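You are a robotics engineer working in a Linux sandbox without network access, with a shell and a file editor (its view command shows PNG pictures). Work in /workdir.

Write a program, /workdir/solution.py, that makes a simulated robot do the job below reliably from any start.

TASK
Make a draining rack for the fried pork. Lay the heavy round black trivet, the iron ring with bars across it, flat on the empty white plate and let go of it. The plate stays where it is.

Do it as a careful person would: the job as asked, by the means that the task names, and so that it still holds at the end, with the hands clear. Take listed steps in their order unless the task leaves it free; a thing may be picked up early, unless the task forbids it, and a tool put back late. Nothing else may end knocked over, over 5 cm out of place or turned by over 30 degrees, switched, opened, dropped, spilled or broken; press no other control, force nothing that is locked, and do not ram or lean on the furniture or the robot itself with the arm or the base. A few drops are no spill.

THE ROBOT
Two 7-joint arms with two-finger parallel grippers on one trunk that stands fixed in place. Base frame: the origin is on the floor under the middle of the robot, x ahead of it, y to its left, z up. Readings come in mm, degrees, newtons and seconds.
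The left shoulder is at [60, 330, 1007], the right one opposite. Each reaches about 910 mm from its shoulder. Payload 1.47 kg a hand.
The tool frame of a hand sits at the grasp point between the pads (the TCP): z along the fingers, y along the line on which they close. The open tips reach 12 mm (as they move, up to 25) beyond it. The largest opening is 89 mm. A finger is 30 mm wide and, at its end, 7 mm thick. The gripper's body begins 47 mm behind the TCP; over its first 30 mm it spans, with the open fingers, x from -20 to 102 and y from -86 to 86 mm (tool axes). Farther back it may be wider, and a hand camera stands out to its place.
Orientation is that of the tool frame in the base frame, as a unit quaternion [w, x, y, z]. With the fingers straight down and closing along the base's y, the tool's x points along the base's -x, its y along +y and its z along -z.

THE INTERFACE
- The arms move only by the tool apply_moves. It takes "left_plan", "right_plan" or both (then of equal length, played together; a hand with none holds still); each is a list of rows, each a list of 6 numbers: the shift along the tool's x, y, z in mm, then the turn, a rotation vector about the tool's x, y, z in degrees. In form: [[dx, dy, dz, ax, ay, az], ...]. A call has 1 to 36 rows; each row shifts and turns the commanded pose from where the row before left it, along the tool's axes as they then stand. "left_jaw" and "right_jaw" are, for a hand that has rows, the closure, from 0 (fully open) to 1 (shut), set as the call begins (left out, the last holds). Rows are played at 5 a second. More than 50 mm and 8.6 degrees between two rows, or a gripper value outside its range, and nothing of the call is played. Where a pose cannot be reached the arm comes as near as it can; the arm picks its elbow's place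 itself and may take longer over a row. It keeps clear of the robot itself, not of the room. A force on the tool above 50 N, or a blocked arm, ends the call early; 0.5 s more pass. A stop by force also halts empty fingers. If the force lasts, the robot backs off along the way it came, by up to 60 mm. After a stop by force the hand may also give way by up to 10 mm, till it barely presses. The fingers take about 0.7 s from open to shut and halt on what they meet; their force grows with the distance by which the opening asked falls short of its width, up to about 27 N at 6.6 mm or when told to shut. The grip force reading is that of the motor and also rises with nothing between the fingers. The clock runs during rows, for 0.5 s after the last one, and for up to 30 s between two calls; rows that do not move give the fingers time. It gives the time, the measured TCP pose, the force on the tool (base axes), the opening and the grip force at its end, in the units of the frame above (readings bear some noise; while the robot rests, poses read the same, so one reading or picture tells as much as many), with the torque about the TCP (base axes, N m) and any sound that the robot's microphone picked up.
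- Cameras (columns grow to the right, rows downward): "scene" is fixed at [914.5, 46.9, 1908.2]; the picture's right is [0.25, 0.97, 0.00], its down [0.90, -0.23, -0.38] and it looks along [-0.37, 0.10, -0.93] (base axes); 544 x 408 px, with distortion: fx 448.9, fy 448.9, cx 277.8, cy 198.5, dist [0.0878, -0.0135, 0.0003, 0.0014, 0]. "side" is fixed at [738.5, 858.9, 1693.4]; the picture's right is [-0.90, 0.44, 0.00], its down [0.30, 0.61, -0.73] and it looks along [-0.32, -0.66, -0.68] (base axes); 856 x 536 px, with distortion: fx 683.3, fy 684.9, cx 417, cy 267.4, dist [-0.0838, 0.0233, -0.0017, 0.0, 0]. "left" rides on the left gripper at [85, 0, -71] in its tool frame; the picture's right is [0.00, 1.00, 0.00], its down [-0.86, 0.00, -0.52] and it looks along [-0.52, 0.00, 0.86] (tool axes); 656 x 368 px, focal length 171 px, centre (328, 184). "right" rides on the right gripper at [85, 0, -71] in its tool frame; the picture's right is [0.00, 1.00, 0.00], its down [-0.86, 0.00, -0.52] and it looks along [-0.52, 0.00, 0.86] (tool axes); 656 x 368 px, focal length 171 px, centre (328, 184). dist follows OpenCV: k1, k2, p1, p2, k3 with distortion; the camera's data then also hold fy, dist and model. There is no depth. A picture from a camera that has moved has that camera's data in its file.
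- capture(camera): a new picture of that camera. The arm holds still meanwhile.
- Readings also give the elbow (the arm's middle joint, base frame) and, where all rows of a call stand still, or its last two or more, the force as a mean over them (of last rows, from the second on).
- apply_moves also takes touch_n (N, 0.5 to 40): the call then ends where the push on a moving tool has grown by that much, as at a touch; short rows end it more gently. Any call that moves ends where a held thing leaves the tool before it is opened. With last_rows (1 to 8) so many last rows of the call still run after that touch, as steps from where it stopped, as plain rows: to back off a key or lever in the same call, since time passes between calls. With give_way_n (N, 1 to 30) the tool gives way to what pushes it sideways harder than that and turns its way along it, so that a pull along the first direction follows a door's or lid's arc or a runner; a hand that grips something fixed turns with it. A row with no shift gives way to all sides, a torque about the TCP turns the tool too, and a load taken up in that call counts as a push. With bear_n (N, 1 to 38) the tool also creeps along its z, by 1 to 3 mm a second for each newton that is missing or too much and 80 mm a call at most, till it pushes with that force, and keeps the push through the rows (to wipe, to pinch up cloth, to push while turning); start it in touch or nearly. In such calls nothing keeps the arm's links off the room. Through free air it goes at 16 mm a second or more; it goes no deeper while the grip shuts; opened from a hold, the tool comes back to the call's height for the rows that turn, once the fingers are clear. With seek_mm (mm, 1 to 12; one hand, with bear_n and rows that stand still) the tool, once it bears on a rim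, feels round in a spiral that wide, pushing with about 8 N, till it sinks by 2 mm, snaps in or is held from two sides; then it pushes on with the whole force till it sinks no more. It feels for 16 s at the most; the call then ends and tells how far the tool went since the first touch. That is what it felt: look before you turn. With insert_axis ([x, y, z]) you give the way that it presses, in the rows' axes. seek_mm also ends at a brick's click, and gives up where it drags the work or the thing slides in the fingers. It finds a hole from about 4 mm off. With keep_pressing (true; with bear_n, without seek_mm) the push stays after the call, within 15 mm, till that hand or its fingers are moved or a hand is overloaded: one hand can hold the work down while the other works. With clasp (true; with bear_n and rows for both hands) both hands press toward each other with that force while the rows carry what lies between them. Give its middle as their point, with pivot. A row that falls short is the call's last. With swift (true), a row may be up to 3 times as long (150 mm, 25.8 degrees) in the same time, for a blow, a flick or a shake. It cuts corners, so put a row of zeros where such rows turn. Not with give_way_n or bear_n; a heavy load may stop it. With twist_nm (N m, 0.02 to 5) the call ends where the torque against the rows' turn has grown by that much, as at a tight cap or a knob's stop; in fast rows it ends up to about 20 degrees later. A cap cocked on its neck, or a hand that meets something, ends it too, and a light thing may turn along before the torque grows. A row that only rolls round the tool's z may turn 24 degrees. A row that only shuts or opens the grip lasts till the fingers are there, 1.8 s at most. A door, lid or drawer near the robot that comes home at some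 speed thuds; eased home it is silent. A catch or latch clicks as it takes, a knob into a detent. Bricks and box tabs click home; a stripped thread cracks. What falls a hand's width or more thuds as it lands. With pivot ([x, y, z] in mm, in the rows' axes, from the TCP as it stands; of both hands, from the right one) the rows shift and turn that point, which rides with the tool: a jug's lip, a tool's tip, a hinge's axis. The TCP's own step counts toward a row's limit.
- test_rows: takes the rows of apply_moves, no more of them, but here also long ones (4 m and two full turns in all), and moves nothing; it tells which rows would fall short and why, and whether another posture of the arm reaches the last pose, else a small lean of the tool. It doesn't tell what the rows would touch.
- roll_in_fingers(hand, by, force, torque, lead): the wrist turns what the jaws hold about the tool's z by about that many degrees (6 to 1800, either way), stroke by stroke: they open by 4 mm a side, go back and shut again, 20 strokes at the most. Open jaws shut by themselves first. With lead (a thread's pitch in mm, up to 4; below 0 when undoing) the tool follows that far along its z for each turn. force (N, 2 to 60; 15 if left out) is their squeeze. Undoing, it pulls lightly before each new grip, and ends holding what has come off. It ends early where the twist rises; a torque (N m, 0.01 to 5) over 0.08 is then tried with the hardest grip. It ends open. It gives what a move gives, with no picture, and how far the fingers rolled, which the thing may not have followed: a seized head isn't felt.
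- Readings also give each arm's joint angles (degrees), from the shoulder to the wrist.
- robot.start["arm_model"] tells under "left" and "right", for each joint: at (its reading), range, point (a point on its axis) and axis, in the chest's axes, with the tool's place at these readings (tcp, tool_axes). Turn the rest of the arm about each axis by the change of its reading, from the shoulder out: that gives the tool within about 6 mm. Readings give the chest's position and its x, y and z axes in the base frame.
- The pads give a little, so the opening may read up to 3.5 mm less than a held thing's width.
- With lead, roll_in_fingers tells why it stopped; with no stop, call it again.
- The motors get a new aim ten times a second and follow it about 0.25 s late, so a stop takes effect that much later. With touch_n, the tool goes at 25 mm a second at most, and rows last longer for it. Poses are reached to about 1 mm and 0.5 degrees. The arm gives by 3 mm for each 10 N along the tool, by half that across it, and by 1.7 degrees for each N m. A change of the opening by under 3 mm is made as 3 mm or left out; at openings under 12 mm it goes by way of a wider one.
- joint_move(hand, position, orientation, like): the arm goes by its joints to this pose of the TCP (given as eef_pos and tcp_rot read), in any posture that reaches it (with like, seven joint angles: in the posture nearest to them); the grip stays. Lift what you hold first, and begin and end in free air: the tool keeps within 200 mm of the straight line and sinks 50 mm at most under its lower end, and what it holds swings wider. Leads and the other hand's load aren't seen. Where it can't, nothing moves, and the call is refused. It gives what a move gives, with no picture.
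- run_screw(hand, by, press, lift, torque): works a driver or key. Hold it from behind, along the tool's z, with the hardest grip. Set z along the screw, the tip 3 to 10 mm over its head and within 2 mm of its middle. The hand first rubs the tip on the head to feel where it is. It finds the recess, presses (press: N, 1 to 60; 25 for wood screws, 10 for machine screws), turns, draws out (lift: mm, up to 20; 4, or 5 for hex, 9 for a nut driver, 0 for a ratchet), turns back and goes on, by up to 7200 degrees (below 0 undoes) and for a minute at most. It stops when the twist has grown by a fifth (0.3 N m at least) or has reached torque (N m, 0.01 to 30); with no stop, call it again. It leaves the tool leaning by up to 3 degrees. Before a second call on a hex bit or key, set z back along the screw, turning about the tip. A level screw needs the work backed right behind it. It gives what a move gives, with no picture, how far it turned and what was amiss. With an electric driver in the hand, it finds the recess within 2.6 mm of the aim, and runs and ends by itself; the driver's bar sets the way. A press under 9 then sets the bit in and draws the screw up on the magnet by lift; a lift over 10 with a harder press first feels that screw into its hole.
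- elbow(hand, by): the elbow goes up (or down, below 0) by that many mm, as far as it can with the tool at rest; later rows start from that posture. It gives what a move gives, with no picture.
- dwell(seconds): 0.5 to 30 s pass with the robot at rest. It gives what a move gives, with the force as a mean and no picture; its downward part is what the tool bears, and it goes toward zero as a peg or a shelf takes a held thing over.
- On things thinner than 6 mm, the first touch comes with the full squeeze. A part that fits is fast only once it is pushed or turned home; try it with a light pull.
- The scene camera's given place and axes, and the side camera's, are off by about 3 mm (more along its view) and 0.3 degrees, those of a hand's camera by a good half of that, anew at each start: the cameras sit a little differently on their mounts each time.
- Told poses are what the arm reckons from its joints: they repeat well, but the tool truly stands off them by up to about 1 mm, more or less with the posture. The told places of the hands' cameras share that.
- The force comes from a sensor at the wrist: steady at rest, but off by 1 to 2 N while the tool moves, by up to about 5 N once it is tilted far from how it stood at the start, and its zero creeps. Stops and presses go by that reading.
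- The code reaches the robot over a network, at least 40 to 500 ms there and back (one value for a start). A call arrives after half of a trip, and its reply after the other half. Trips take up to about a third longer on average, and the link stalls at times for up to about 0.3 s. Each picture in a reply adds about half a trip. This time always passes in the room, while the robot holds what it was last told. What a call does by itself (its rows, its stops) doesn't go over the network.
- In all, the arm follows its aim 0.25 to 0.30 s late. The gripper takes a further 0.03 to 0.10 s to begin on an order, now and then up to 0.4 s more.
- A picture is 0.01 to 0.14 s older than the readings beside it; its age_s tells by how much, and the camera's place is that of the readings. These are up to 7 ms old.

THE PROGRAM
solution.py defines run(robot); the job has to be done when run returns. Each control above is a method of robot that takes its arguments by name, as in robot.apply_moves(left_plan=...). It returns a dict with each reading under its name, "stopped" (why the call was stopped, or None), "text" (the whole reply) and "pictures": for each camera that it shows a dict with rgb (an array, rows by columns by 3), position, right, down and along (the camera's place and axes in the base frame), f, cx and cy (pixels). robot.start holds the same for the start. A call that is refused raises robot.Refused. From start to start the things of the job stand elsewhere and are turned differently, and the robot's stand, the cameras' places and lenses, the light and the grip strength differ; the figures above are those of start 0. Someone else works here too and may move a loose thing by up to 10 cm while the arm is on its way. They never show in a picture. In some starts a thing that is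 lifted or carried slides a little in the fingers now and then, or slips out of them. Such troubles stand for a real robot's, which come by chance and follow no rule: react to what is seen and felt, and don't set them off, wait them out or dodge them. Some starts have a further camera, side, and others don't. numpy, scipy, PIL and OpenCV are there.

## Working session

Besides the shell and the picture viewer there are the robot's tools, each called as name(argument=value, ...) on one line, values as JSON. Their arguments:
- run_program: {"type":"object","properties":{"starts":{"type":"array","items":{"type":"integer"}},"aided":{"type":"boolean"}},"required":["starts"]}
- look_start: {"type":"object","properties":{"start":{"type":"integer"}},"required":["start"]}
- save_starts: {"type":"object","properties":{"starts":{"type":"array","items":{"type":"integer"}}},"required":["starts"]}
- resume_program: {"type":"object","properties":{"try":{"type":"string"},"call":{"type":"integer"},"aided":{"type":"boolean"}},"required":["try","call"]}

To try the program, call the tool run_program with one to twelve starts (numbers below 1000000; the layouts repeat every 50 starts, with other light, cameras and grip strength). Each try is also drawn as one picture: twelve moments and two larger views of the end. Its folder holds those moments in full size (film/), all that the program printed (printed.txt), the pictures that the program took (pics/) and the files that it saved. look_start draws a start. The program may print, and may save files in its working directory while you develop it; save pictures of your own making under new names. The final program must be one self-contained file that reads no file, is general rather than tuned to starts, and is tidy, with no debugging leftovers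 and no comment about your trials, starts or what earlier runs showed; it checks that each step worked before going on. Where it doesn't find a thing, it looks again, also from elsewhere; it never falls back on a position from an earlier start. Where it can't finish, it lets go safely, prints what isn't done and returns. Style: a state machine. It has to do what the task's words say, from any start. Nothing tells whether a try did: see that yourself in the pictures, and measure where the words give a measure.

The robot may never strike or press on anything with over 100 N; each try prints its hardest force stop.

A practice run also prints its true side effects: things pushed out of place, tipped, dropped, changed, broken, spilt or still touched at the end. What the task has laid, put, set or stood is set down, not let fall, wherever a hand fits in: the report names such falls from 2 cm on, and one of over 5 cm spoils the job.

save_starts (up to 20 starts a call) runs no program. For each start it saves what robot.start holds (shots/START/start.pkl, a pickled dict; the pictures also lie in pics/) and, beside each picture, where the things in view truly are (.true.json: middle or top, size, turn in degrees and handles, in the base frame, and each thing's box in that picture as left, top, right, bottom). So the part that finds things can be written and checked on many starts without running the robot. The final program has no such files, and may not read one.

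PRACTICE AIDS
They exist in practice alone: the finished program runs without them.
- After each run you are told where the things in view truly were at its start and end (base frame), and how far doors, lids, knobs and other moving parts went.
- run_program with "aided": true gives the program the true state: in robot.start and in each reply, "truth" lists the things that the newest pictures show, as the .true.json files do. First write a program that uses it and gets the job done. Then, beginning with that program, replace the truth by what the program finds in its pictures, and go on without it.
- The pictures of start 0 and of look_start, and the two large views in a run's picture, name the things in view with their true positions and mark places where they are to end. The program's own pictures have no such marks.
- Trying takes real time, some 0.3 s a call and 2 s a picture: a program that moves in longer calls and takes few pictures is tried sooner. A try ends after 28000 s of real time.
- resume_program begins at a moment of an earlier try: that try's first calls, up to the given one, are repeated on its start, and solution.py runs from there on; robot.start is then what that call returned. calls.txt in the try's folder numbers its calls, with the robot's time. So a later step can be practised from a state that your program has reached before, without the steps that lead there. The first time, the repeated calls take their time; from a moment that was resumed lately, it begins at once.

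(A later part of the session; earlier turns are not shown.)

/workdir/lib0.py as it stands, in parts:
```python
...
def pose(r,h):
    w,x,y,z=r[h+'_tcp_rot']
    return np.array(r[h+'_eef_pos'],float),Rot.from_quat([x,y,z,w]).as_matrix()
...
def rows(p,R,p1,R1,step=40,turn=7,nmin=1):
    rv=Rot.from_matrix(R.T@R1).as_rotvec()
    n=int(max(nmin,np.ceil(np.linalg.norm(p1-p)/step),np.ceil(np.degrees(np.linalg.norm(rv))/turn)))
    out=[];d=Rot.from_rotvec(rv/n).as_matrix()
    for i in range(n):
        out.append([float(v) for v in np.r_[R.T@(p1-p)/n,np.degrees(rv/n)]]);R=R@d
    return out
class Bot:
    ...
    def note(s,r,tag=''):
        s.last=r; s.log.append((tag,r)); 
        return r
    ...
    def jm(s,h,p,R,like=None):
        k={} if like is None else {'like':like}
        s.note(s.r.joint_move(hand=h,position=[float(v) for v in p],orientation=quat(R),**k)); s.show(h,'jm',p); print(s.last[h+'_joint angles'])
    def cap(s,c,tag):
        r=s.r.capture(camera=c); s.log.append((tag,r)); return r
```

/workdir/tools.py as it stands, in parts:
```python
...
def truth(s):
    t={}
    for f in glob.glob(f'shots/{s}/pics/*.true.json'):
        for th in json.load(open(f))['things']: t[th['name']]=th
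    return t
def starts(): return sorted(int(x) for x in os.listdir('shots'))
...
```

View /workdir/a.png

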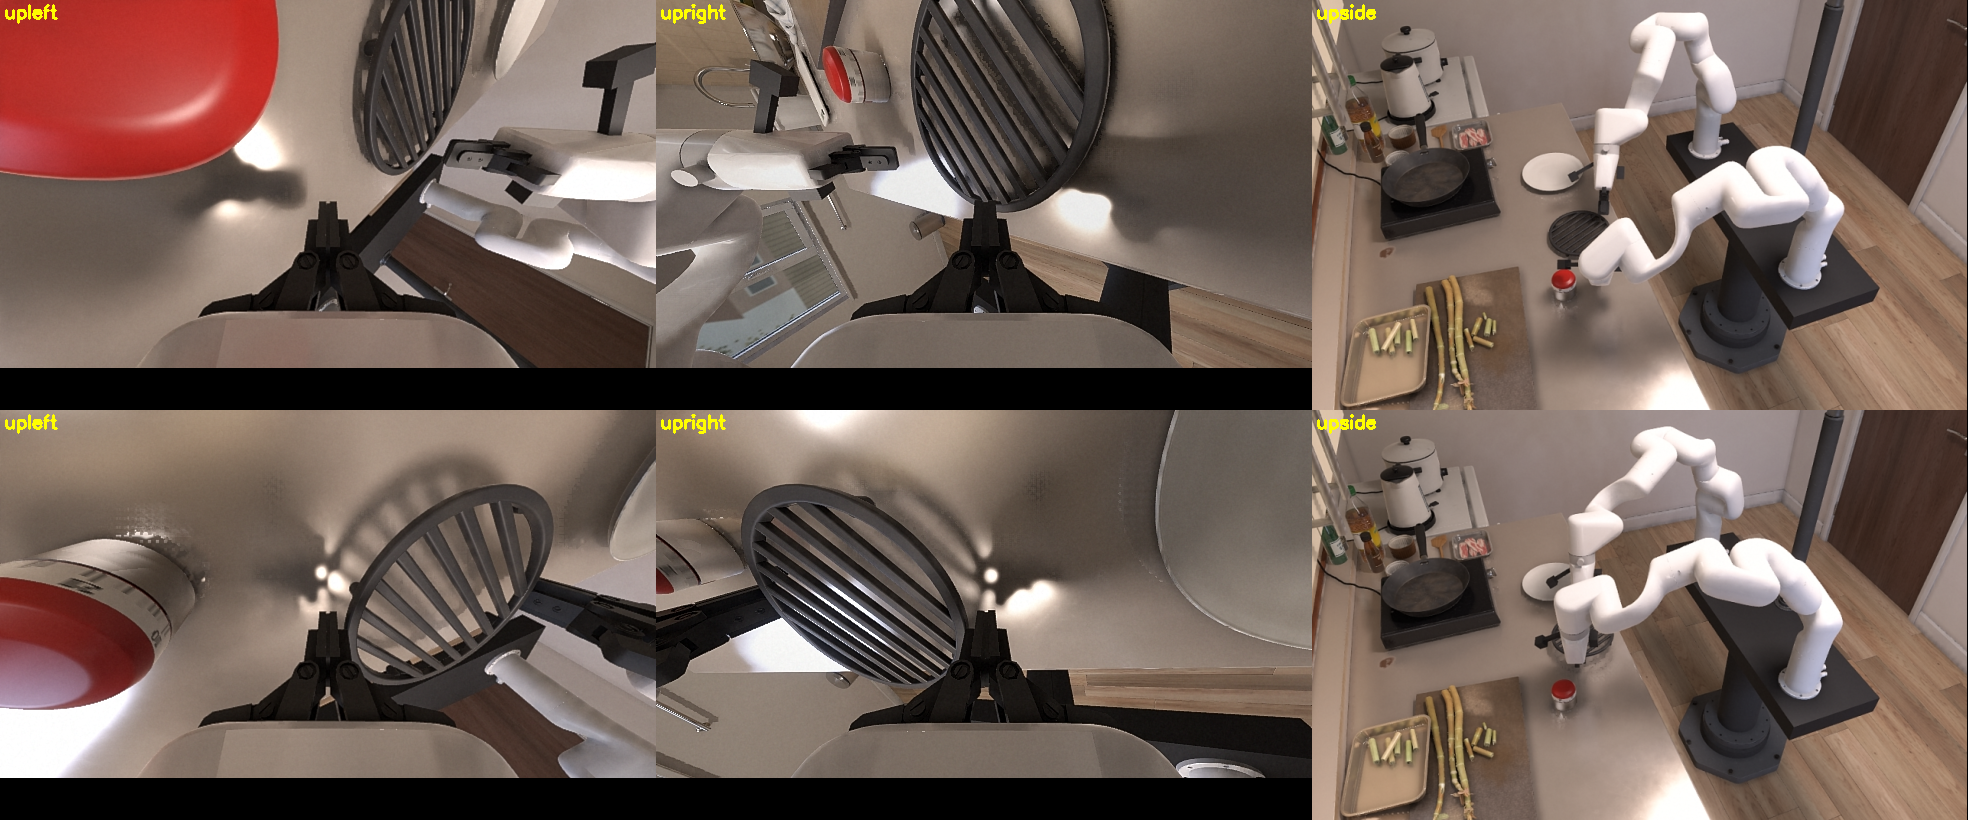

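```bash
cd /workdir; cat > reach0.py <<'E'
from tools import *
UP=np.array([0,0,1.])
S={1:np.array([60,330,1007.]),-1:np.array([60,-330,1007.])}
def hand(side,c,yaw,lean,rake,gap=40,z=860):
    a,t,k=np.radians([yaw,lean,rake])
    f=np.array([np.cos(a),np.sin(a),0]); u=-side*np.array([-np.sin(a),np.cos(a),0])
    n=u*np.cos(t)+UP*np.sin(t); s=u*np.sin(t)-UP*np.cos(t)
    Z=s*np.cos(k)+f*np.sin(k); X=f*np.cos(k)-s*np.sin(k)
    corner=np.r_[c[:2],z]-90*u+4*s
    corner=corner-f*min(15*np.cos(k),2/np.tan(k+1e-6))
    return corner+15*X-24*Z+n*gap/2,Z
def margin(side,p,Z):
    d=S[side]-(p-246.8*Z);D=np.linalg.norm(d);perp=np.sqrt(1-(d@Z/D)**2)
    return 649-np.sqrt(D*D+76**2-2*D*76*perp)
yaws=np.arange(-60,61,5)
post=[(l,r) for l in (20,25,30,35,40,45) for r in range(0,50,5)]
for s in starts():
    t=truth(s);A=np.array(t['trivet']['centre']);B=np.array(t['side plate']['centre'])
    best=[]
    M={(sd,i):np.array([[margin(sd,*hand(sd,c,y,l,r,z=z)) for y in yaws] for l,r in post]) for sd in (1,-1) for i,(c,z) in enumerate(((A,890),(B,890)))}
    cost=np.array([r+0.3*abs(l-30) for l,r in post])
    for ia in range(len(yaws)):
        for ib in range(len(yaws)):
            tot=0;ch=[]
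            for sd in (1,-1):
                m=np.minimum(M[sd,0][:,ia],M[sd,1][:,ib])
                cc=cost+np.maximum(0,15-m)*10; k=cc.argmin(); tot+=cc[k]**2; ch.append((post[k],round(m[k])))
            best.append((tot+0.05*(yaws[ia]-yaws[ib])**2,int(yaws[ia]),int(yaws[ib]),ch))
    print(s,A[:2],B[:2],min(best)[1:])
E
python3 reach0.py
```

```text
0 [598. 281.] [ 638. -129.] (-15, -15, [((30, 0), 31), ((30, 0), 74)])
1 [650. 194.] [ 673. -116.] (-10, -10, [((30, 0), 21), ((30, 0), 72)])
2 [721.  46.] [ 705. -292.] (10, 15, [((40, 0), 15), ((25, 5), 16)])
3 [620.  42.] [ 718. -241.] (10, 10, [((40, 0), 17), ((20, 0), 18)])
4 [657. 367.] [ 684. -283.] (-15, 15, [((30, 5), 20), ((40, 5), 17)])
5 [709.   8.] [ 688. -316.] (5, 15, [((45, 0), 28), ((20, 0), 21)])
6 [712. 263.] [736. -11.] (-10, 5, [((20, 0), 21), ((45, 0), 18)])
7 [668.  48.] [ 717. -277.] (15, 15, [((45, 0), 26), ((20, 5), 23)])
8 [649. 188.] [ 750. -181.] (5, 5, [((40, 5), 17), ((30, 5), 26)])
9 [657. -40.] [ 726. -285.] (10, 10, [((45, 5), 15), ((25, 5), 20)])
10 [755. 109.] [ 717. -266.] (-5, 10, [((40, 5), 21), ((30, 5), 19)])
11 [596. 272.] [604.  42.] (-40, -40, [((30, 0), 18), ((30, 0), 108)])
12 [652. 359.] [753. -94.] (-15, 0, [((35, 5), 18), ((40, 0), 15)])
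13 [653. 233.] [ 684. -125.] (-5, -5, [((30, 0), 25), ((30, 0), 36)])
14 [604. 192.] [ 690. -228.] (10, 10, [((30, 0), 21), ((30, 0), 36)])
15 [641. 289.] [ 743. -221.] (0, 5, [((45, 5), 16), ((30, 5), 18)])
16 [603. 135.] [ 667. -232.] (5, 5, [((30, 0), 24), ((30, 0), 75)])
17 [711. 113.] [ 758. -129.] (5, 5, [((45, 0), 16), ((30, 5), 21)])
18 [646. 145.] [ 695. -172.] (5, 5, [((30, 0), 29), ((30, 0), 52)])
19 [657.  71.] [ 689. -245.] (15, 15, [((30, 0), 24), ((30, 0), 17)])
20 [660. 198.] [ 724. -109.] (5, 5, [((30, 0), 27), ((30, 0), 17)])
21 [660. -41.] [ 656. -290.] (15, 15, [((30, 0), 25), ((30, 0), 38)])
22 [639. 292.] [ 705. -184.] (-5, 5, [((35, 0), 26), ((35, 0), 28)])
23 [722. -38.] [ 667. -333.] (5, 15, [((40, 0), 21), ((30, 0), 16)])
24 [661. 240.] [ 758. -271.] (10, 15, [((45, 10), 19), ((25, 15), 16)])
25 [596. 136.] [ 676. -150.] (-5, -5, [((30, 0), 23), ((30, 0), 113)])
26 [704. 289.] [727. -94.] (-10, 5, [((25, 0), 17), ((45, 0), 16)])
27 [704. 172.] [ 771. -320.] (15, 15, [((45, 45), 11), ((20, 20), 22)])
28 [610. 222.] [ 686. -148.] (0, 0, [((30, 0), 31), ((30, 0), 63)])
29 [657. 236.] [695. -59.] (-10, -10, [((30, 0), 17), ((30, 0), 44)])
30 [696. 388.] [720.  30.] (-10, -10, [((25, 5), 19), ((45, 40), 15)])
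31 [646. 253.] [ 740. -158.] (5, 10, [((35, 0), 21), ((30, 5), 19)])
32 [644.  86.] [ 678. -209.] (5, 5, [((30, 0), 27), ((30, 0), 68)])
33 [611. 273.] [701. -99.] (-5, -5, [((30, 0), 18), ((30, 0), 47)])
34 [639. 160.] [ 742. -204.] (10, 10, [((45, 0), 23), ((25, 5), 17)])
35 [706. 285.] [749. -18.] (-10, -5, [((30, 5), 16), ((45, 0), 17)])
36 [698.  56.] [ 696. -254.] (10, 10, [((35, 0), 16), ((30, 0), 15)])
37 [711. 172.] [ 732. -233.] (0, 10, [((45, 0), 20), ((30, 5), 18)])
38 [703. 179.] [ 745. -302.] (5, 20, [((45, 10), 21), ((20, 15), 15)])
39 [714. 275.] [ 766. -304.] (10, 25, [((45, 15), 15), ((30, 30), 16)])
```

```bash
cd /workdir; cat lib0.py > solution.py; cat >> solution.py <<'E'
UP=np.array([0,0,1.])
SIDE={'left':1,'right':-1}
def hand(h,c,yaw,lean,rake,gap=40,out=0,low=854,fw=0):
    a,t,k=np.radians([yaw,lean,rake])
    f=np.array([np.cos(a),np.sin(a),0]); u=-SIDE[h]*np.array([-np.sin(a),np.cos(a),0])
    n=u*np.cos(t)+UP*np.sin(t); s=u*np.sin(t)-UP*np.cos(t)
    Z=s*np.cos(k)+f*np.sin(k); X=f*np.cos(k)-s*np.sin(k)
    e=max(0,(6-7*np.sin(t))/np.cos(t))
    corner=np.r_[c[:2],0]-(90+out)*u+e*np.sin(t)*u+UP*(low+7*np.sin(t))+f*fw
    corner=corner-f*min(15*np.cos(k),(e/2+1)/np.tan(k+1e-6))
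    return corner+15*X-24.2*Z+n*gap/2,np.stack([X,np.cross(Z,X),Z],1),u
def run(robot):
    b=Bot(robot); cmd={}; zero={}
    def tr(n='trivet'):
        for cam in ('scene','left','right'):
            r=b.cap(cam,'s'); t=[t for t in r['truth'] if t['name']==n]
            if t: t=t[0];print('   TRUE',t['centre'],t['yaw'],t['tilt'],t['foot_top_z']); return t
    def rep(tag):
        o=''
        for h in SIDE:
            p,R=pose(b.last,h); F=np.array(b.last[h+'_wrist_force'])-zero.get(h,0)
            o+=' | d %s rot %.1f sq %.1f Fz %.1f gap %.1f'%(np.round(p-cmd[h][0],1),np.degrees(Rot.from_matrix(R.T@cmd[h][1]).magnitude()),-F@U[h],F[2],b.last[h+'_finger_gap'])
        print(tag,o,(b.last['stopped'] or '')[:70])
    def mv(tag,d,step=10,pad=0,**k):
        n=int(np.ceil(max(np.linalg.norm(v) for v in d.values())/step+1e-6))
        for h in d:
            p,R=cmd[h]; k[h+'_plan']=rows(p,R,p+d[h],R,nmin=n)+[[0]*6]*pad; cmd[h]=(p+d[h],R)
        b.note(robot.apply_moves(**k))
        if b.last['stopped']:
            for h in d: cmd[h]=(pose(b.last,h)[0],cmd[h][1])
        rep(tag)
    al=lambda v:{h:np.array(v,float) for h in SIDE}
    for post,fw in ((((30,0),(30,0)),0),(((48,5),(20,5)),5),(((52,15),(20,20)),5),(((45,40),(30,30)),5)):
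        print('=== ',post,fw)
        T=tr(); c=np.array(T['centre']); U={}; zero.clear()
        for h,(l,r) in zip(SIDE,post):
            p,R,U[h]=hand(h,c,-10,l,r,gap=45,out=12,low=960,fw=fw)
            b.jm(h,p,R,like=[0,30,0,70,0,90,0]); cmd[h]=(p,R)
        mv('jaw',al([0,0,-85]),30,pad=2,left_jaw=.49,right_jaw=.49)
        T=tr(); 
        for h in SIDE: zero[h]=np.array(b.last[h+'_wrist_force'])
        b.cap('left','pre');b.cap('right','pre')
        for h,(l,r) in zip(SIDE,post):
            mv('touch',{h:np.array([0,0,-35.])},3,touch_n=2)
            p0=hand(h,c,-10,l,r,gap=b.last[h+'_finger_gap'],out=12,low=850,fw=fw)[0]
            print('  touch height over model',pose(b.last,h)[0][2]-p0[2])
            mv('up',{h:np.array([0,0,4.])})
        for h in SIDE: zero[h]=np.array(b.last[h+'_wrist_force'])
        mv('in',{h:U[h]*12 for h in SIDE},2,pad=2)
        mv('in',{h:U[h]*2 for h in SIDE},2,pad=2)
        mv('in',{h:U[h]*2 for h in SIDE},2,pad=2)
        mv('lift',al([0,0,30]),4,pad=2); tr()
        b.cap('left','up');b.cap('right','up');b.cap('side','up')
        mv('carry',al([-20,-80,0]),12,pad=2); tr()
        mv('carry',al([20,80,0]),12,pad=2); tr()
        b.note(robot.dwell(seconds=10)); rep('dwell'); tr()
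        mv('down',al([0,0,-18]),4,pad=2)
        for i in range(6):
            mv('out',{h:U[h]*-1 for h in SIDE},2,pad=3)
        tr()
        mv('out',{h:U[h]*-10 for h in SIDE},2)
        mv('up',al([0,0,100]),30)
    pickle.dump(b.log,open('log.pkl','wb'))
E
```

```text
(no output)
```

run_program(starts=[18], aided=true)

```text
start 18: the program ran to its end; ended at 234 s after 140 calls; force stops 0; side effects: none; picture: runs/008_start18/film.png
truly, at the start (base frame, mm): trivet middle [646.0, 145.0, 859.0], turned 11.0 degrees; side plate middle [695.0, -172.0, 860.0], turned 144.0 degrees
truly, at the end (base frame, mm): trivet middle [646.0, 139.0, 859.0], turned 13.0 degrees; side plate middle [695.0, -172.0, 860.0], turned 144.0 degrees; dial middle [800.0, 250.0, 898.0], turned to 0.0 degrees (shut 0.0, open 355.0); kitchen timer middle [800.0, 250.0, 867.0], turned -90.0 degrees; thin knotweed offcut middle [993.0, 319.0, 873.0], turned 81.0 degrees; knotweed stub middle [1010.0, 277.0, 872.0], turned 98.0 degrees; knotweed piece middle [1007.0, 314.0, 876.0], turned 74.0 degrees; knotweed piece middle [1033.0, 305.0, 876.0], turned 62.0 degrees; knotweed piece middle [1024.0, 351.0, 875.0], turned 139.0 degrees; knotweed piece middle [1055.0, 332.0, 874.0], turned 98.0 degrees; second length of the stout knotweed shoot middle [1069.0, 250.0, 878.0], turned 82.0 degrees; cutting board middle [1055.0, 344.0, 859.0], turned -96.0 degrees; butt end of the stout knotweed shoot middle [1069.0, 175.0, 878.0], turned 96.0 degrees; third length of the stout knotweed shoot middle [1076.0, 303.0, 878.0], turned 85.0 degrees; second length of the slender knotweed shoot middle [1090.0, 254.0, 877.0], turned 86.0 degrees; fourth length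 of the stout knotweed shoot middle [1079.0, 353.0, 878.0], turned 88.0 degrees
truly, parts that move: dial turns from 0 (shut) to 355 (open) degrees: 0 at the start, 0 to 0 on the way, 0 at the end; induction plate heat dial turns from 210 (shut) to 0 (open) degrees: 210 at the start, 210 to 210 on the way, 210 at the end
up  | d [-0.2 -0.1 -0.9] rot 0.2 sq 0.5 Fz 0.1 gap 45.2 | d [ 0.1 -0.2 -0.2] rot 0.3 sq 0.3 Fz -0.1 gap 45.5 
touch  | d [-0.1  0.   0.2] rot 0.2 sq 0.5 Fz 0.0 gap 45.2 | d [0. 0. 0.] rot 0.3 sq 0.2 Fz 0.6 gap 45.5 stopped in row 11 (right hand): the force on the tool changed by as mu
  touch height over model -1.3201905283832502
up  | d [-0.1  0.   0.2] rot 0.2 sq 0.5 Fz -0.1 gap 45.2 | d [ 0.1 -0.3  0.4] rot 0.2 sq 0.2 Fz 0.3 gap 45.5 
in  | d [-0.4 -0.1  0.2] rot 0.2 sq -0.1 Fz 0.0 gap 45.2 | d [ 0.1 -0.   0.9] rot 0.3 sq -0.1 Fz -0.1 gap 45.5 
in  | d [-0.4 -0.1  0.2] rot 0.2 sq 0.2 Fz 0.0 gap 45.2 | d [0.2 0.1 0. ] rot 0.3 sq -0.1 Fz -0.2 gap 45.5 
in  | d [-0.1  0.8 -0.1] rot 0.1 sq 1.8 Fz -0.7 gap 45.5 | d [-0.9 -0.3 -0.1] rot 0.3 sq 0.6 Fz -1.0 gap 45.9 
lift  | d [-0.3 -0.2  0.5] rot 0.2 sq -0.3 Fz -0.2 gap 45.2 | d [-0.6  0.   0.1] rot 0.3 sq -0.1 Fz -0.4 gap 45.5 
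   TRUE [646.0, 139.0, 859.0] 13.0 0 [850.0, 868.0]
carry  | d [-1.7 -0.1  0.2] rot 0.2 sq 0.0 Fz 0.1 gap 45.2 | d [-1.   0.7 -0.2] rot 0.3 sq -0.0 Fz -0.5 gap 45.9 
   TRUE [646.0, 139.0, 859.0] 13.0 0 [850.0, 868.0]
carry  | d [-0.8 -0.   0.2] rot 0.2 sq -0.2 Fz 0.1 gap 45.2 | d [-0.1  0.1  0.5] rot 0.3 sq -0.4 Fz -0.3 gap 45.9 
   TRUE [646.0, 139.0, 859.0] 13.0 0 [850.0, 868.0]
dwell  | d [-0.8 -0.1  0.1] rot 0.2 sq 0.2 Fz -0.1 gap 45.2 | d [-0.1  0.1  0.6] rot 0.3 sq -0.0 Fz -0.3 gap 45.9 
   TRUE [646.0, 139.0, 859.0] 13.0 0 [850.0, 868.0]
down  | d [-0.3 -0.   0.7] rot 0.2 sq -0.1 Fz 0.2 gap 45.2 | d [-0.1  0.2  1.9] rot 0.2 sq -0.0 Fz 2.2 gap 45.5 
out  | d [-0.4 -0.   1. ] rot 0.2 sq -0.1 Fz 0.0 gap 45.2 | d [ 0.2 -0.1  0.9] rot 0.2 sq 0.1 Fz 2.1 gap 45.5 
out  | d [-0.4  0.2  0.9] rot 0.2 sq -0.2 Fz 0.2 gap 45.2 | d [-0.   0.4  0.7] rot 0.3 sq -0.6 Fz 0.7 gap 45.5 
out  | d [-0.3  0.1  0.6] rot 0.2 sq -0.1 Fz -0.1 gap 45.2 | d [-0.4  0.4  0.6] rot 0.3 sq -0.6 Fz 1.2 gap 45.5 
out  | d [ 0.6 -0.4  0.5] rot 0.2 sq -0.0 Fz -0.1 gap 45.2 | d [-0.5 -0.1  0.5] rot 0.3 sq 0.2 Fz 0.0 gap 45.9 
out  | d [ 0.4 -0.3  0.4] rot 0.2 sq 0.0 Fz 0.2 gap 45.2 | d [-0.4  0.3  0.4] rot 0.3 sq -0.4 Fz -0.4 gap 45.5 
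out  | d [ 0.4 -0.4  0.4] rot 0.2 sq -0.3 Fz 0.0 gap 45.2 | d [-0.4  0.3  0.7] rot 0.3 sq -0.2 Fz -0.3 gap 45.9 
   TRUE [646.0, 139.0, 859.0] 13.0 0 [850.0, 868.0]
out  | d [ 0.8 -0.2  0.6] rot 0.2 sq -0.2 Fz 0.1 gap 45.2 | d [-0.6  0.5  1. ] rot 0.3 sq 0.0 Fz -0.1 gap 45.5 
up  | d [ 0.3 -0.3  0.1] rot 0.2 sq 0.1 Fz 0.2 gap 45.2 | d [-0.1  0.3  0. ] rot 0.2 sq 0.1 Fz -0.5 gap 45.5
```

```bash
cd /workdir; grep -v '^jm' runs/008_start18/printed.txt | cut -c1-170 | head -100
```

```text
===  ((30, 0), (30, 0)) 0
   TRUE [646.0, 145.0, 859.0] 11.0 0 [850.0, 868.0]
[-14.9, 32.9, 18.9, 72.6, 19.6, 81.4, -12.4]
[35.6, 29.5, -10.9, 80.3, 35.3, 56.6, 20.6]
jaw  | d [ 0.2  0.1 -0.4] rot 0.2 sq 0.3 Fz -0.2 gap 45.2 | d [ 0.1 -0.8 -0.3] rot 0.3 sq 0.0 Fz 0.0 gap 45.5 
   TRUE [646.0, 145.0, 859.0] 11.0 0 [850.0, 868.0]
touch  | d [0. 0. 0.] rot 0.2 sq 0.1 Fz 0.9 gap 45.2 | d [ 0.1 -0.7  0.1] rot 0.3 sq 0.2 Fz -0.1 gap 45.5 stopped in row 11 (left hand): the force on the tool changed by 
  touch height over model -1.4578147715834575
up  | d [-0.2  0.1  0.3] rot 0.2 sq 0.2 Fz -0.5 gap 45.2 | d [ 0.2 -0.7 -0. ] rot 0.3 sq 0.1 Fz -0.1 gap 45.5 
touch  | d [-0.3  0.   0.2] rot 0.2 sq 0.2 Fz -0.2 gap 45.2 | d [0. 0. 0.] rot 0.3 sq 0.7 Fz 0.9 gap 45.5 stopped in row 11 (right hand): the force on the tool changed by
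  touch height over model -1.2328147715834348
up  | d [-0.3  0.   0.2] rot 0.2 sq 0.1 Fz -0.3 gap 45.2 | d [ 0.2 -0.2  0.5] rot 0.3 sq 0.6 Fz -0.1 gap 45.9 
in  | d [-0.4 -0.1 -0.4] rot 0.2 sq -0.0 Fz 0.3 gap 45.2 | d [ 0.1  0.4 -0.2] rot 0.3 sq -0.1 Fz 0.3 gap 45.5 
in  | d [-0.4 -0.3 -0.6] rot 0.2 sq 0.2 Fz 0.1 gap 45.2 | d [0.5 0.5 0.2] rot 0.3 sq -0.2 Fz 0.2 gap 45.5 
in  | d [-0.2  1.3 -0.7] rot 0.4 sq 2.5 Fz -0.5 gap 45.5 | d [-0.1 -0.2 -0.4] rot 0.3 sq 1.8 Fz -0.4 gap 45.9 
lift  | d [-0.2  0.9 -2.2] rot 0.3 sq 2.7 Fz -2.4 gap 45.9 | d [ 0.  -0.5 -2.4] rot 0.4 sq 2.6 Fz -2.5 gap 46.5 
   TRUE [646.0, 145.0, 887.0] 11.0 0 [878.0, 897.0]
carry  | d [ 0.1  0.4 -1.7] rot 0.3 sq 2.9 Fz -2.8 gap 45.9 | d [ 0.9 -1.  -2.2] rot 0.3 sq 2.6 Fz -2.8 gap 46.5 
   TRUE [627.0, 64.0, 887.0] 11.0 1 [877.0, 898.0]
carry  | d [ 0.1  1.1 -1. ] rot 0.4 sq 3.3 Fz -2.4 gap 45.9 | d [ 0.1  0.1 -2. ] rot 0.3 sq 3.1 Fz -2.8 gap 46.5 
   TRUE [646.0, 145.0, 888.0] 11.0 3 [873.0, 903.0]
dwell  | d [ 0.1  1.1 -0.9] rot 0.4 sq 3.5 Fz -2.3 gap 45.9 | d [ 0.1  0.1 -2. ] rot 0.3 sq 3.2 Fz -2.7 gap 46.5 
   TRUE [646.0, 145.0, 888.0] 11.0 3 [873.0, 903.0]
down  | d [ 0.1  1.2 -0.7] rot 0.2 sq 3.3 Fz -2.2 gap 45.9 | d [ 0.3  0.2 -1.7] rot 0.4 sq 3.5 Fz -2.5 gap 46.5 
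out  | d [-0.2  0.3 -0.6] rot 0.3 sq 2.5 Fz -2.2 gap 45.9 | d [ 0.5  1.  -1.6] rot 0.3 sq 2.5 Fz -2.5 gap 46.5 
out  | d [-0.3 -0.3 -1. ] rot 0.3 sq 2.0 Fz -2.3 gap 45.5 | d [ 0.5  0.7 -1.4] rot 0.3 sq 1.8 Fz -2.5 gap 46.5 
out  | d [-0.  -0.4 -0.1] rot 0.2 sq -0.1 Fz 0.3 gap 45.2 | d [ 0.7  0.7 -0.2] rot 0.4 sq -0.2 Fz 0.5 gap 45.5 
out  | d [-0.3 -0.2 -0.3] rot 0.2 sq 0.0 Fz 0.2 gap 45.2 | d [ 0.6  0.7 -0.6] rot 0.4 sq -0.2 Fz 0.0 gap 45.9 
out  | d [-0.1 -0.1 -0.4] rot 0.2 sq 0.2 Fz 0.3 gap 45.2 | d [ 0.6  0.8 -0.3] rot 0.4 sq -0.4 Fz 0.2 gap 45.9 
out  | d [-0.2 -0.5 -0.4] rot 0.2 sq -0.2 Fz 0.3 gap 45.2 | d [ 0.3  1.  -0.4] rot 0.4 sq -0.3 Fz 0.1 gap 45.9 
   TRUE [646.0, 144.0, 859.0] 11.0 0 [850.0, 868.0]
out  | d [-0.2 -0.8 -0.4] rot 0.2 sq -0.0 Fz 0.3 gap 45.2 | d [-0.1  1.  -0.8] rot 0.4 sq -0.0 Fz 0.1 gap 45.9 
up  | d [-0.7 -1.5  0. ] rot 0.2 sq -0.3 Fz 0.0 gap 45.2 | d [ 0.4  0.7 -0.6] rot 0.3 sq -0.7 Fz 0.0 gap 45.9 
===  ((48, 5), (20, 5)) 5
   TRUE [646.0, 144.0, 859.0] 11.0 0 [850.0, 868.0]
[-23.9, 34.4, 22.0, 77.2, 35.9, 80.5, -21.8]
[34.2, 31.2, -5.0, 75.9, 17.5, 57.0, 33.6]
jaw  | d [-0.3  0.3 -0. ] rot 0.2 sq 0.5 Fz -0.4 gap 45.2 | d [-0.1 -0.5  0.2] rot 0.1 sq 0.3 Fz 0.2 gap 45.9 
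   TRUE [646.0, 144.0, 859.0] 11.0 0 [850.0, 868.0]
touch  | d [0. 0. 0.] rot 0.1 sq 0.1 Fz 0.8 gap 45.2 | d [-0.1 -0.5  0.2] rot 0.1 sq 0.0 Fz -0.1 gap 45.9 stopped in row 11 (left hand): the force on the tool changed by 
  touch height over model -1.3032070287484885
up  | d [0.1 0.1 0.6] rot 0.2 sq 0.0 Fz -0.2 gap 45.2 | d [-0.1 -0.5  0.1] rot 0.1 sq -0.4 Fz 0.2 gap 45.9 
touch  | d [0.  0.  0.3] rot 0.2 sq -0.1 Fz 0.0 gap 45.2 | d [0. 0. 0.] rot 0.2 sq -0.2 Fz 0.3 gap 45.9 stopped in row 11 (right hand): the force on the tool changed by a
  touch height over model -1.22602413863126
up  | d [0.  0.  0.3] rot 0.2 sq -0.0 Fz -0.3 gap 45.2 | d [-0.3  0.   0. ] rot 0.2 sq 0.2 Fz -0.2 gap 45.9 
in  | d [-0.1  0.3  0.2] rot 0.2 sq -0.1 Fz 0.4 gap 45.2 | d [-0.6  0.7 -0.6] rot 0.2 sq 0.0 Fz 0.4 gap 45.5 
in  | d [-0.2  0.1  0. ] rot 0.2 sq 0.0 Fz 0.5 gap 45.2 | d [-0.3  0.3 -0.3] rot 0.2 sq 0.0 Fz 0.0 gap 45.5 
in  | d [-0.   0.5 -0.3] rot 0.2 sq 1.3 Fz -0.2 gap 45.5 | d [-0.4 -0.5 -0.5] rot 0.2 sq 1.7 Fz 0.0 gap 45.9 
lift  | d [ 0.4  1.1 -0.9] rot 0.2 sq 2.6 Fz -2.3 gap 45.9 | d [-0.3 -0.5 -1.5] rot 0.2 sq 2.2 Fz -3.0 gap 46.5 
   TRUE [647.0, 145.0, 887.0] 11.0 1 [876.0, 898.0]
carry  | d [-0.   1.2  0.2] rot 0.2 sq 3.2 Fz -2.6 gap 45.9 | d [ 0.  -0.1 -1.1] rot 0.2 sq 2.9 Fz -2.7 gap 46.5 
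   TRUE [627.0, 65.0, 888.0] 12.0 2 [875.0, 901.0]
carry  | d [-0.   1.7 -0.2] rot 0.2 sq 2.3 Fz -2.3 gap 45.9 | d [-0.2  0.1 -1.1] rot 0.3 sq 2.2 Fz -2.7 gap 46.5 
   TRUE [647.0, 146.0, 887.0] 11.0 4 [872.0, 903.0]
dwell  | d [ 0.1  1.8 -0.5] rot 0.2 sq 2.4 Fz -2.1 gap 45.9 | d [-0.3  0.2 -1.2] rot 0.2 sq 2.5 Fz -2.5 gap 46.5 
   TRUE [647.0, 146.0, 887.0] 11.0 4 [872.0, 903.0]
down  | d [ 0.2  1.7 -0.1] rot 0.2 sq 2.7 Fz -2.4 gap 45.9 | d [-0.4  0.2 -1.4] rot 0.2 sq 2.6 Fz -2.4 gap 46.5 
out  | d [ 0.   0.7 -0.1] rot 0.2 sq 2.5 Fz -2.2 gap 45.9 | d [-0.2  1.2 -1.4] rot 0.2 sq 2.5 Fz -2.5 gap 46.5 
out  | d [-0.2 -0.4 -0.5] rot 0.2 sq 0.6 Fz -1.7 gap 45.5 | d [-0.2  1.3 -0.1] rot 0.2 sq -0.1 Fz 0.0 gap 45.5 
out  | d [0.3 0.2 0.5] rot 0.2 sq 0.1 Fz 0.2 gap 45.2 | d [-0.7  1.  -0.5] rot 0.1 sq -0.3 Fz 0.0 gap 45.9 
out  | d [-0.   0.3 -0.3] rot 0.2 sq 0.2 Fz 0.3 gap 45.2 | d [-0.4  1.  -0.7] rot 0.1 sq -0.3 Fz 0.2 gap 45.5 
out  | d [-0.1  0.  -0.2] rot 0.2 sq -0.2 Fz 0.3 gap 45.2 | d [-0.6  0.8 -0.6] rot 0.1 sq -0.5 Fz 0.0 gap 45.5 
out  | d [ 0.   0.1 -0.2] rot 0.2 sq -0.1 Fz 0.5 gap 45.2 | d [-0.5  0.9 -0.7] rot 0.1 sq -0.2 Fz 0.0 gap 45.5 
   TRUE [647.0, 145.0, 859.0] 12.0 0 [850.0, 868.0]
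out  | d [-0.2  0.3 -0.7] rot 0.2 sq -0.1 Fz 0.4 gap 45.2 | d [-1.1  1.   0. ] rot 0.2 sq -0.2 Fz 0.0 gap 45.9 
up  | d [-0.1 -0.1  0. ] rot 0.2 sq 0.1 Fz 0.5 gap 45.2 | d [-0.7  1.  -0.3] rot 0.2 sq -0.1 Fz 0.1 gap 45.5 
===  ((52, 15), (20, 20)) 5
   TRUE [647.0, 145.0, 859.0] 12.0 0 [850.0, 868.0]
[-28.9, 29.1, 25.1, 88.6, 44.8, 69.9, -27.8]
[50.1, 25.2, -19.4, 90.7, 12.4, 37.8, 40.3]
jaw  | d [ 0.3 -0.4 -0.2] rot 0.3 sq 0.6 Fz -0.1 gap 45.2 | d [-0.2 -0.1  0.1] rot 0.2 sq 0.2 Fz -0.1 gap 45.5 
   TRUE [647.0, 145.0, 859.0] 12.0 0 [850.0, 868.0]
touch  | d [0. 0. 0.] rot 0.3 sq 0.5 Fz 1.5 gap 45.2 | d [-0.1 -0.2  0.3] rot 0.2 sq 0.0 Fz 0.4 gap 45.5 stopped in row 11 (left hand): the force on the tool changed by a
  touch height over model -1.306628360304444
up  | d [-0.2  0.1  0.1] rot 0.3 sq -0.1 Fz -0.4 gap 45.2 | d [-0.1 -0.2  0.3] rot 0.2 sq -0.0 Fz 0.1 gap 45.5 
touch  | d [-0.1  0.1  0. ] rot 0.3 sq -0.2 Fz -0.2 gap 45.2 | d [0. 0. 0.] rot 0.3 sq -0.1 Fz 0.5 gap 45.9 stopped in row 11 (right hand): the force on the tool changed 
  touch height over model -1.7335481269922184
up  | d [-0.1  0.2  0. ] rot 0.3 sq -0.2 Fz -0.2 gap 45.2 | d [ 0.3 -0.2  0.8] rot 0.2 sq -0.3 Fz 0.0 gap 45.5 
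in  | d [-0.   0.4  0.2] rot 0.3 sq 0.3 Fz 0.1 gap 45.2 | d [ 0.4  0.1 -0.1] rot 0.2 sq 0.7 Fz 0.0 gap 45.5 
in  | d [-0.2  0.2  0.3] rot 0.3 sq 0.3 Fz 0.2 gap 45.2 | d [ 0.4 -0.8  0.2] rot 0.2 sq 0.4 Fz -0.2 gap 45.5 
in  | d [-0.2  0.5 -0.5] rot 0.3 sq 0.9 Fz -0.5 gap 45.5 | d [ 0.7 -1.2  0. ] rot 0.3 sq 2.5 Fz -0.8 gap 45.9 
lift  | d [ 0.2 -0.8  0.5] rot 0.3 sq 0.2 Fz 0.0 gap 45.2 | d [ 0.7 -0.3 -0.4] rot 0.2 sq 0.4 Fz 0.0 gap 45.5 
   TRUE [646.0, 142.0, 859.0] 13.0 0 [850.0, 868.0]
carry  | d [-0.2 -0.   0. ] rot 0.3 sq -0.0 Fz 0.2 gap 45.2 | d [0.6 0.1 0.2] rot 0.2 sq 0.1 Fz 0.0 gap 45.5 
   TRUE [646.0, 142.0, 859.0] 13.0 0 [850.0, 868.0]
carry  | d [0.1 0.1 0. ] rot 0.3 sq 0.0 Fz -0.2 gap 45.2 | d [ 1.  -0.2 -0.4] rot 0.2 sq 0.4 Fz 0.0 gap 45.5 
   TRUE [646.0, 142.0, 859.0] 13.0 0 [850.0, 868.0]
dwell  | d [ 0.1 -0.1  0. ] rot 0.3 sq 0.0 Fz -0.3 gap 45.2 | d [ 0.9 -0.3 -0.2] rot 0.2 sq 0.2 Fz 0.2 gap 45.5 
   TRUE [646.0, 142.0, 859.0] 13.0 0 [850.0, 868.0]
down  | d [ 0.2 -0.7  0.6] rot 0.3 sq 0.3 Fz 0.3 gap 45.2 | d [0.9 0.1 2.2] rot 0.2 sq 1.0 Fz 3.0 gap 45.9 
out  | d [-0.1 -0.8  1.1] rot 0.3 sq 0.5 Fz 0.3 gap 45.2 | d [1.  0.2 1.8] rot 0.2 sq 0.1 Fz 2.7 gap 45.5 
out  | d [ 0.2 -0.9  1.1] rot 0.3 sq 0.2 Fz 0.1 gap 45.2 | d [1.2 0.4 1.3] rot 0.2 sq 0.2 Fz 3.0 gap 45.9 
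out  | d [-0.1 -0.8  0.9] rot 0.3 sq -0.1 Fz 0.2 gap 45.2 | d [1.1 0.4 0.6] rot 0.2 sq 0.2 Fz 2.9 gap 45.9 
out  | d [-0.  -0.8  1. ] rot 0.3 sq -0.0 Fz 0.1 gap 45.2 | d [ 0.1 -0.1  0.2] rot 0.3 sq 0.6 Fz 2.9 gap 45.9 
out  | d [ 0.  -0.8  1. ] rot 0.3 sq -0.0 Fz 0.1 gap 45.2 | d [ 0.2 -0.   0. ] rot 0.2 sq 0.2 Fz 2.3 gap 45.9 
out  | d [ 0.  -1.1  1. ] rot 0.3 sq -0.1 Fz -0.1 gap 45.2 | d [0.4 1.1 0. ] rot 0.2 sq 0.2 Fz 2.2 gap 45.9 
   TRUE [646.0, 142.0, 859.0] 13.0 0 [850.0, 868.0]
out  | d [-0.2 -0.2  0.8] rot 0.3 sq -0.1 Fz -0.2 gap 45.2 | d [ 0.7  0.3 -0.2] rot 0.2 sq 0.6 Fz 0.2 gap 45.5 
up  | d [-0.4 -0.7  1.1] rot 0.3 sq 0.1 Fz 0.0 gap 45.2 | d [ 0.9  0.5 -0.3] rot 0.2 sq -0.0 Fz 0.1 gap 45.5 
===  ((45, 40), (30, 30)) 5
```

```bash
cd /workdir; python3 - <<'E'
s=open('solution.py').read()
a=s.index("        mv('in',{h:U[h]*12"); b=s.index("        mv('lift'")
s=s[:a]+"""        mv('in',{h:U[h]*14 for h in SIDE},2,pad=2)
        for i in range(8):
            mv('in',{h:U[h]*1.5 for h in SIDE},2,pad=2)
            if np.mean([-(np.array(b.last[h+'_wrist_force'])-zero[h])@U[h] for h in SIDE])>10: break
        tr()
"""+s[b:]
s=s.replace("""        mv('down',al([0,0,-18]),4,pad=2)
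        for i in range(6):
            mv('out',{h:U[h]*-1 for h in SIDE},2,pad=3)
        tr()
        mv('out',{h:U[h]*-10 for h in SIDE},2)""","""        mv('down',al([0,0,-30]),4,pad=2)
        mv('out',{h:U[h]*-20 for h in SIDE},2)""")
s=s.replace("mv('up',{h:np.array([0,0,4.])})","mv('up',{h:np.array([0,0,3.])})")
s=s.replace("    def rep(tag):\n","    def rep(tag):\n        if tag in('up','touch','jaw'): return\n")
open('solution.py','w').write(s)
E
```

```text
(no output)
```

run_program(starts=[18], aided=true)

```text
start 18: the program ran to its end; ended at 235 s after 138 calls; force stops 0; side effects: trivet doesn't lie flat; picture: runs/009_start18/film.png
truly, at the start (base frame, mm): trivet middle [646.0, 145.0, 859.0], turned 11.0 degrees; side plate middle [695.0, -172.0, 860.0], turned 144.0 degrees
truly, at the end (base frame, mm): trivet middle [627.0, 85.0, 853.0], turned 21.0 degrees; side plate middle [695.0, -172.0, 860.0], turned 144.0 degrees; dial middle [800.0, 250.0, 898.0], turned to 0.0 degrees (shut 0.0, open 355.0); kitchen timer middle [800.0, 250.0, 867.0], turned -90.0 degrees; thin knotweed offcut middle [993.0, 319.0, 873.0], turned 81.0 degrees; knotweed stub middle [1010.0, 277.0, 872.0], turned 98.0 degrees; knotweed piece middle [1007.0, 314.0, 876.0], turned 74.0 degrees; knotweed piece middle [1033.0, 305.0, 876.0], turned 62.0 degrees; knotweed piece middle [1024.0, 351.0, 875.0], turned 139.0 degrees; induction plate heat dial middle [904.0, -320.0, 887.0], turned to 210.0 degrees (shut 210.0, open 0.0); butt end of the stout knotweed shoot middle [1069.0, 175.0, 878.0], turned 96.0 degrees; second length of the stout knotweed shoot middle [1069.0, 250.0, 878.0], turned 82.0 degrees
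truly, parts that move: dial turns from 0 (shut) to 355 (open) degrees: 0 at the start, 0 to 0 on the way, 0 at the end; induction plate heat dial turns from 210 (shut) to 0 (open) degrees: 210 at the start, 210 to 210 on the way, 210 at the end
75.0]
down  | d [-0.7  0.2  0.8] rot 0.2 sq -0.0 Fz 0.0 gap 45.2 | d [ 2.4 -3.4  4.7] rot 0.2 sq 4.1 Fz 6.7 gap 45.9 
out  | d [-0.5  0.8  0.2] rot 0.2 sq -0.2 Fz 0.1 gap 45.2 | d [-0.2 -0.6 -0.1] rot 0.3 sq -0.8 Fz 2.1 gap 45.5 
===  ((45, 40), (30, 30)) 5
   TRUE [628.0, 84.0, 853.0] 22.0 6 [832.0, 874.0]
jm [ 645.10294111  187.5697399  1000.78598254] t 181.5 [645.1, 187.8, 1000.3] F [0.7, 0.4, 0.5] M [0.02, 0.09, -0.11] gap 45.2 0.1 None []
[-39.2, 8.9, 47.4, 120.2, 77.1, 30.9, -49.4]
jm [613.0844817  -10.14010732 999.39519053] t 183.8 [612.9, -9.9, 999.0] F [0.1, -0.4, 0.0] M [0.04, 0.01, 0.03] gap 44.9 0.0 None []
[-19.4, 16.0, 49.8, 116.3, -35.5, 14.1, 74.5]
   TRUE [628.0, 84.0, 853.0] 22.0 6 [832.0, 874.0]
  touch height over model -1.2566932223592175
  touch height over model -1.2701905283832957
in  | d [-0.5  0.3  0.3] rot 0.2 sq 0.7 Fz -0.1 gap 45.2 | d [ 0.5 -1.8  0. ] rot 0.4 sq 2.7 Fz 1.0 gap 45.2 
in  | d [-0.2  1.9  0.5] rot 0.2 sq 3.1 Fz 0.3 gap 45.5 | d [ 0.7 -3.  -0.2] rot 0.5 sq 3.8 Fz 1.6 gap 45.5 
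in  | d [0.1 3.2 0.5] rot 0.3 sq 3.9 Fz 0.1 gap 45.5 | d [ 0.5 -4.2 -0.2] rot 0.6 sq 5.5 Fz 2.1 gap 45.5 
in  | d [0.3 4.5 0.6] rot 0.6 sq 6.0 Fz 0.6 gap 45.9 | d [ 0.5 -5.4 -0.3] rot 0.9 sq 7.2 Fz 2.9 gap 45.9 
in  | d [0.6 6.1 0.6] rot 0.7 sq 7.0 Fz 0.3 gap 46.5 | d [ 1.  -6.2 -0.7] rot 1.1 sq 9.4 Fz 2.9 gap 46.5 
in  | d [0.8 7.4 0.7] rot 1.0 sq 8.7 Fz 0.7 gap 46.5 | d [ 1.1 -7.4 -0.8] rot 1.4 sq 11.0 Fz 4.1 gap 46.9 
in  | d [1.1 9.  0.7] rot 1.1 sq 9.6 Fz 0.9 gap 46.9 | d [ 1.2 -8.5 -0.7] rot 1.3 sq 11.9 Fz 3.4 gap 46.9 
   TRUE [629.0, 85.0, 853.0] 22.0 6 [832.0, 874.0]
lift  | d [ 1.4  9.6 -1.2] rot 1.2 sq 9.8 Fz -2.4 gap 46.9 | d [ 1.1 -8.1 -5.5] rot 1.5 sq 9.9 Fz -2.1 gap 46.9 
   TRUE [629.0, 86.0, 880.0] 22.0 7 [858.0, 902.0]
carry  | d [ 1.5  9.2 -2.1] rot 1.3 sq 10.2 Fz -2.6 gap 47.2 | d [ 0.4 -8.  -3.9] rot 1.4 sq 10.1 Fz -1.8 gap 46.9 
   TRUE [608.0, 6.0, 880.0] 22.0 7 [856.0, 904.0]
carry  | d [ 1.4  9.7 -1.3] rot 1.2 sq 9.7 Fz -2.5 gap 46.9 | d [ 1.6 -8.  -4.9] rot 1.4 sq 9.9 Fz -1.8 gap 46.9 
   TRUE [629.0, 86.0, 880.0] 22.0 8 [855.0, 905.0]
dwell  | d [ 1.4  9.6 -1.3] rot 1.2 sq 10.1 Fz -2.4 gap 46.9 | d [ 1.6 -8.  -4.9] rot 1.4 sq 9.9 Fz -1.9 gap 46.9 
   TRUE [629.0, 86.0, 880.0] 22.0 8 [855.0, 905.0]
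down  | d [1.8 9.6 0.8] rot 1.2 sq 10.3 Fz 1.0 gap 46.9 | d [ 1.7 -8.  -0.8] rot 1.3 sq 10.5 Fz 2.4 gap 46.9 
out  | d [-0.5  0.3  0.7] rot 0.2 sq -0.1 Fz 0.4 gap 45.2 | d [ 0.6 -1.   0.2] rot 0.3 sq 0.2 Fz 0.9 gap 44.9
```

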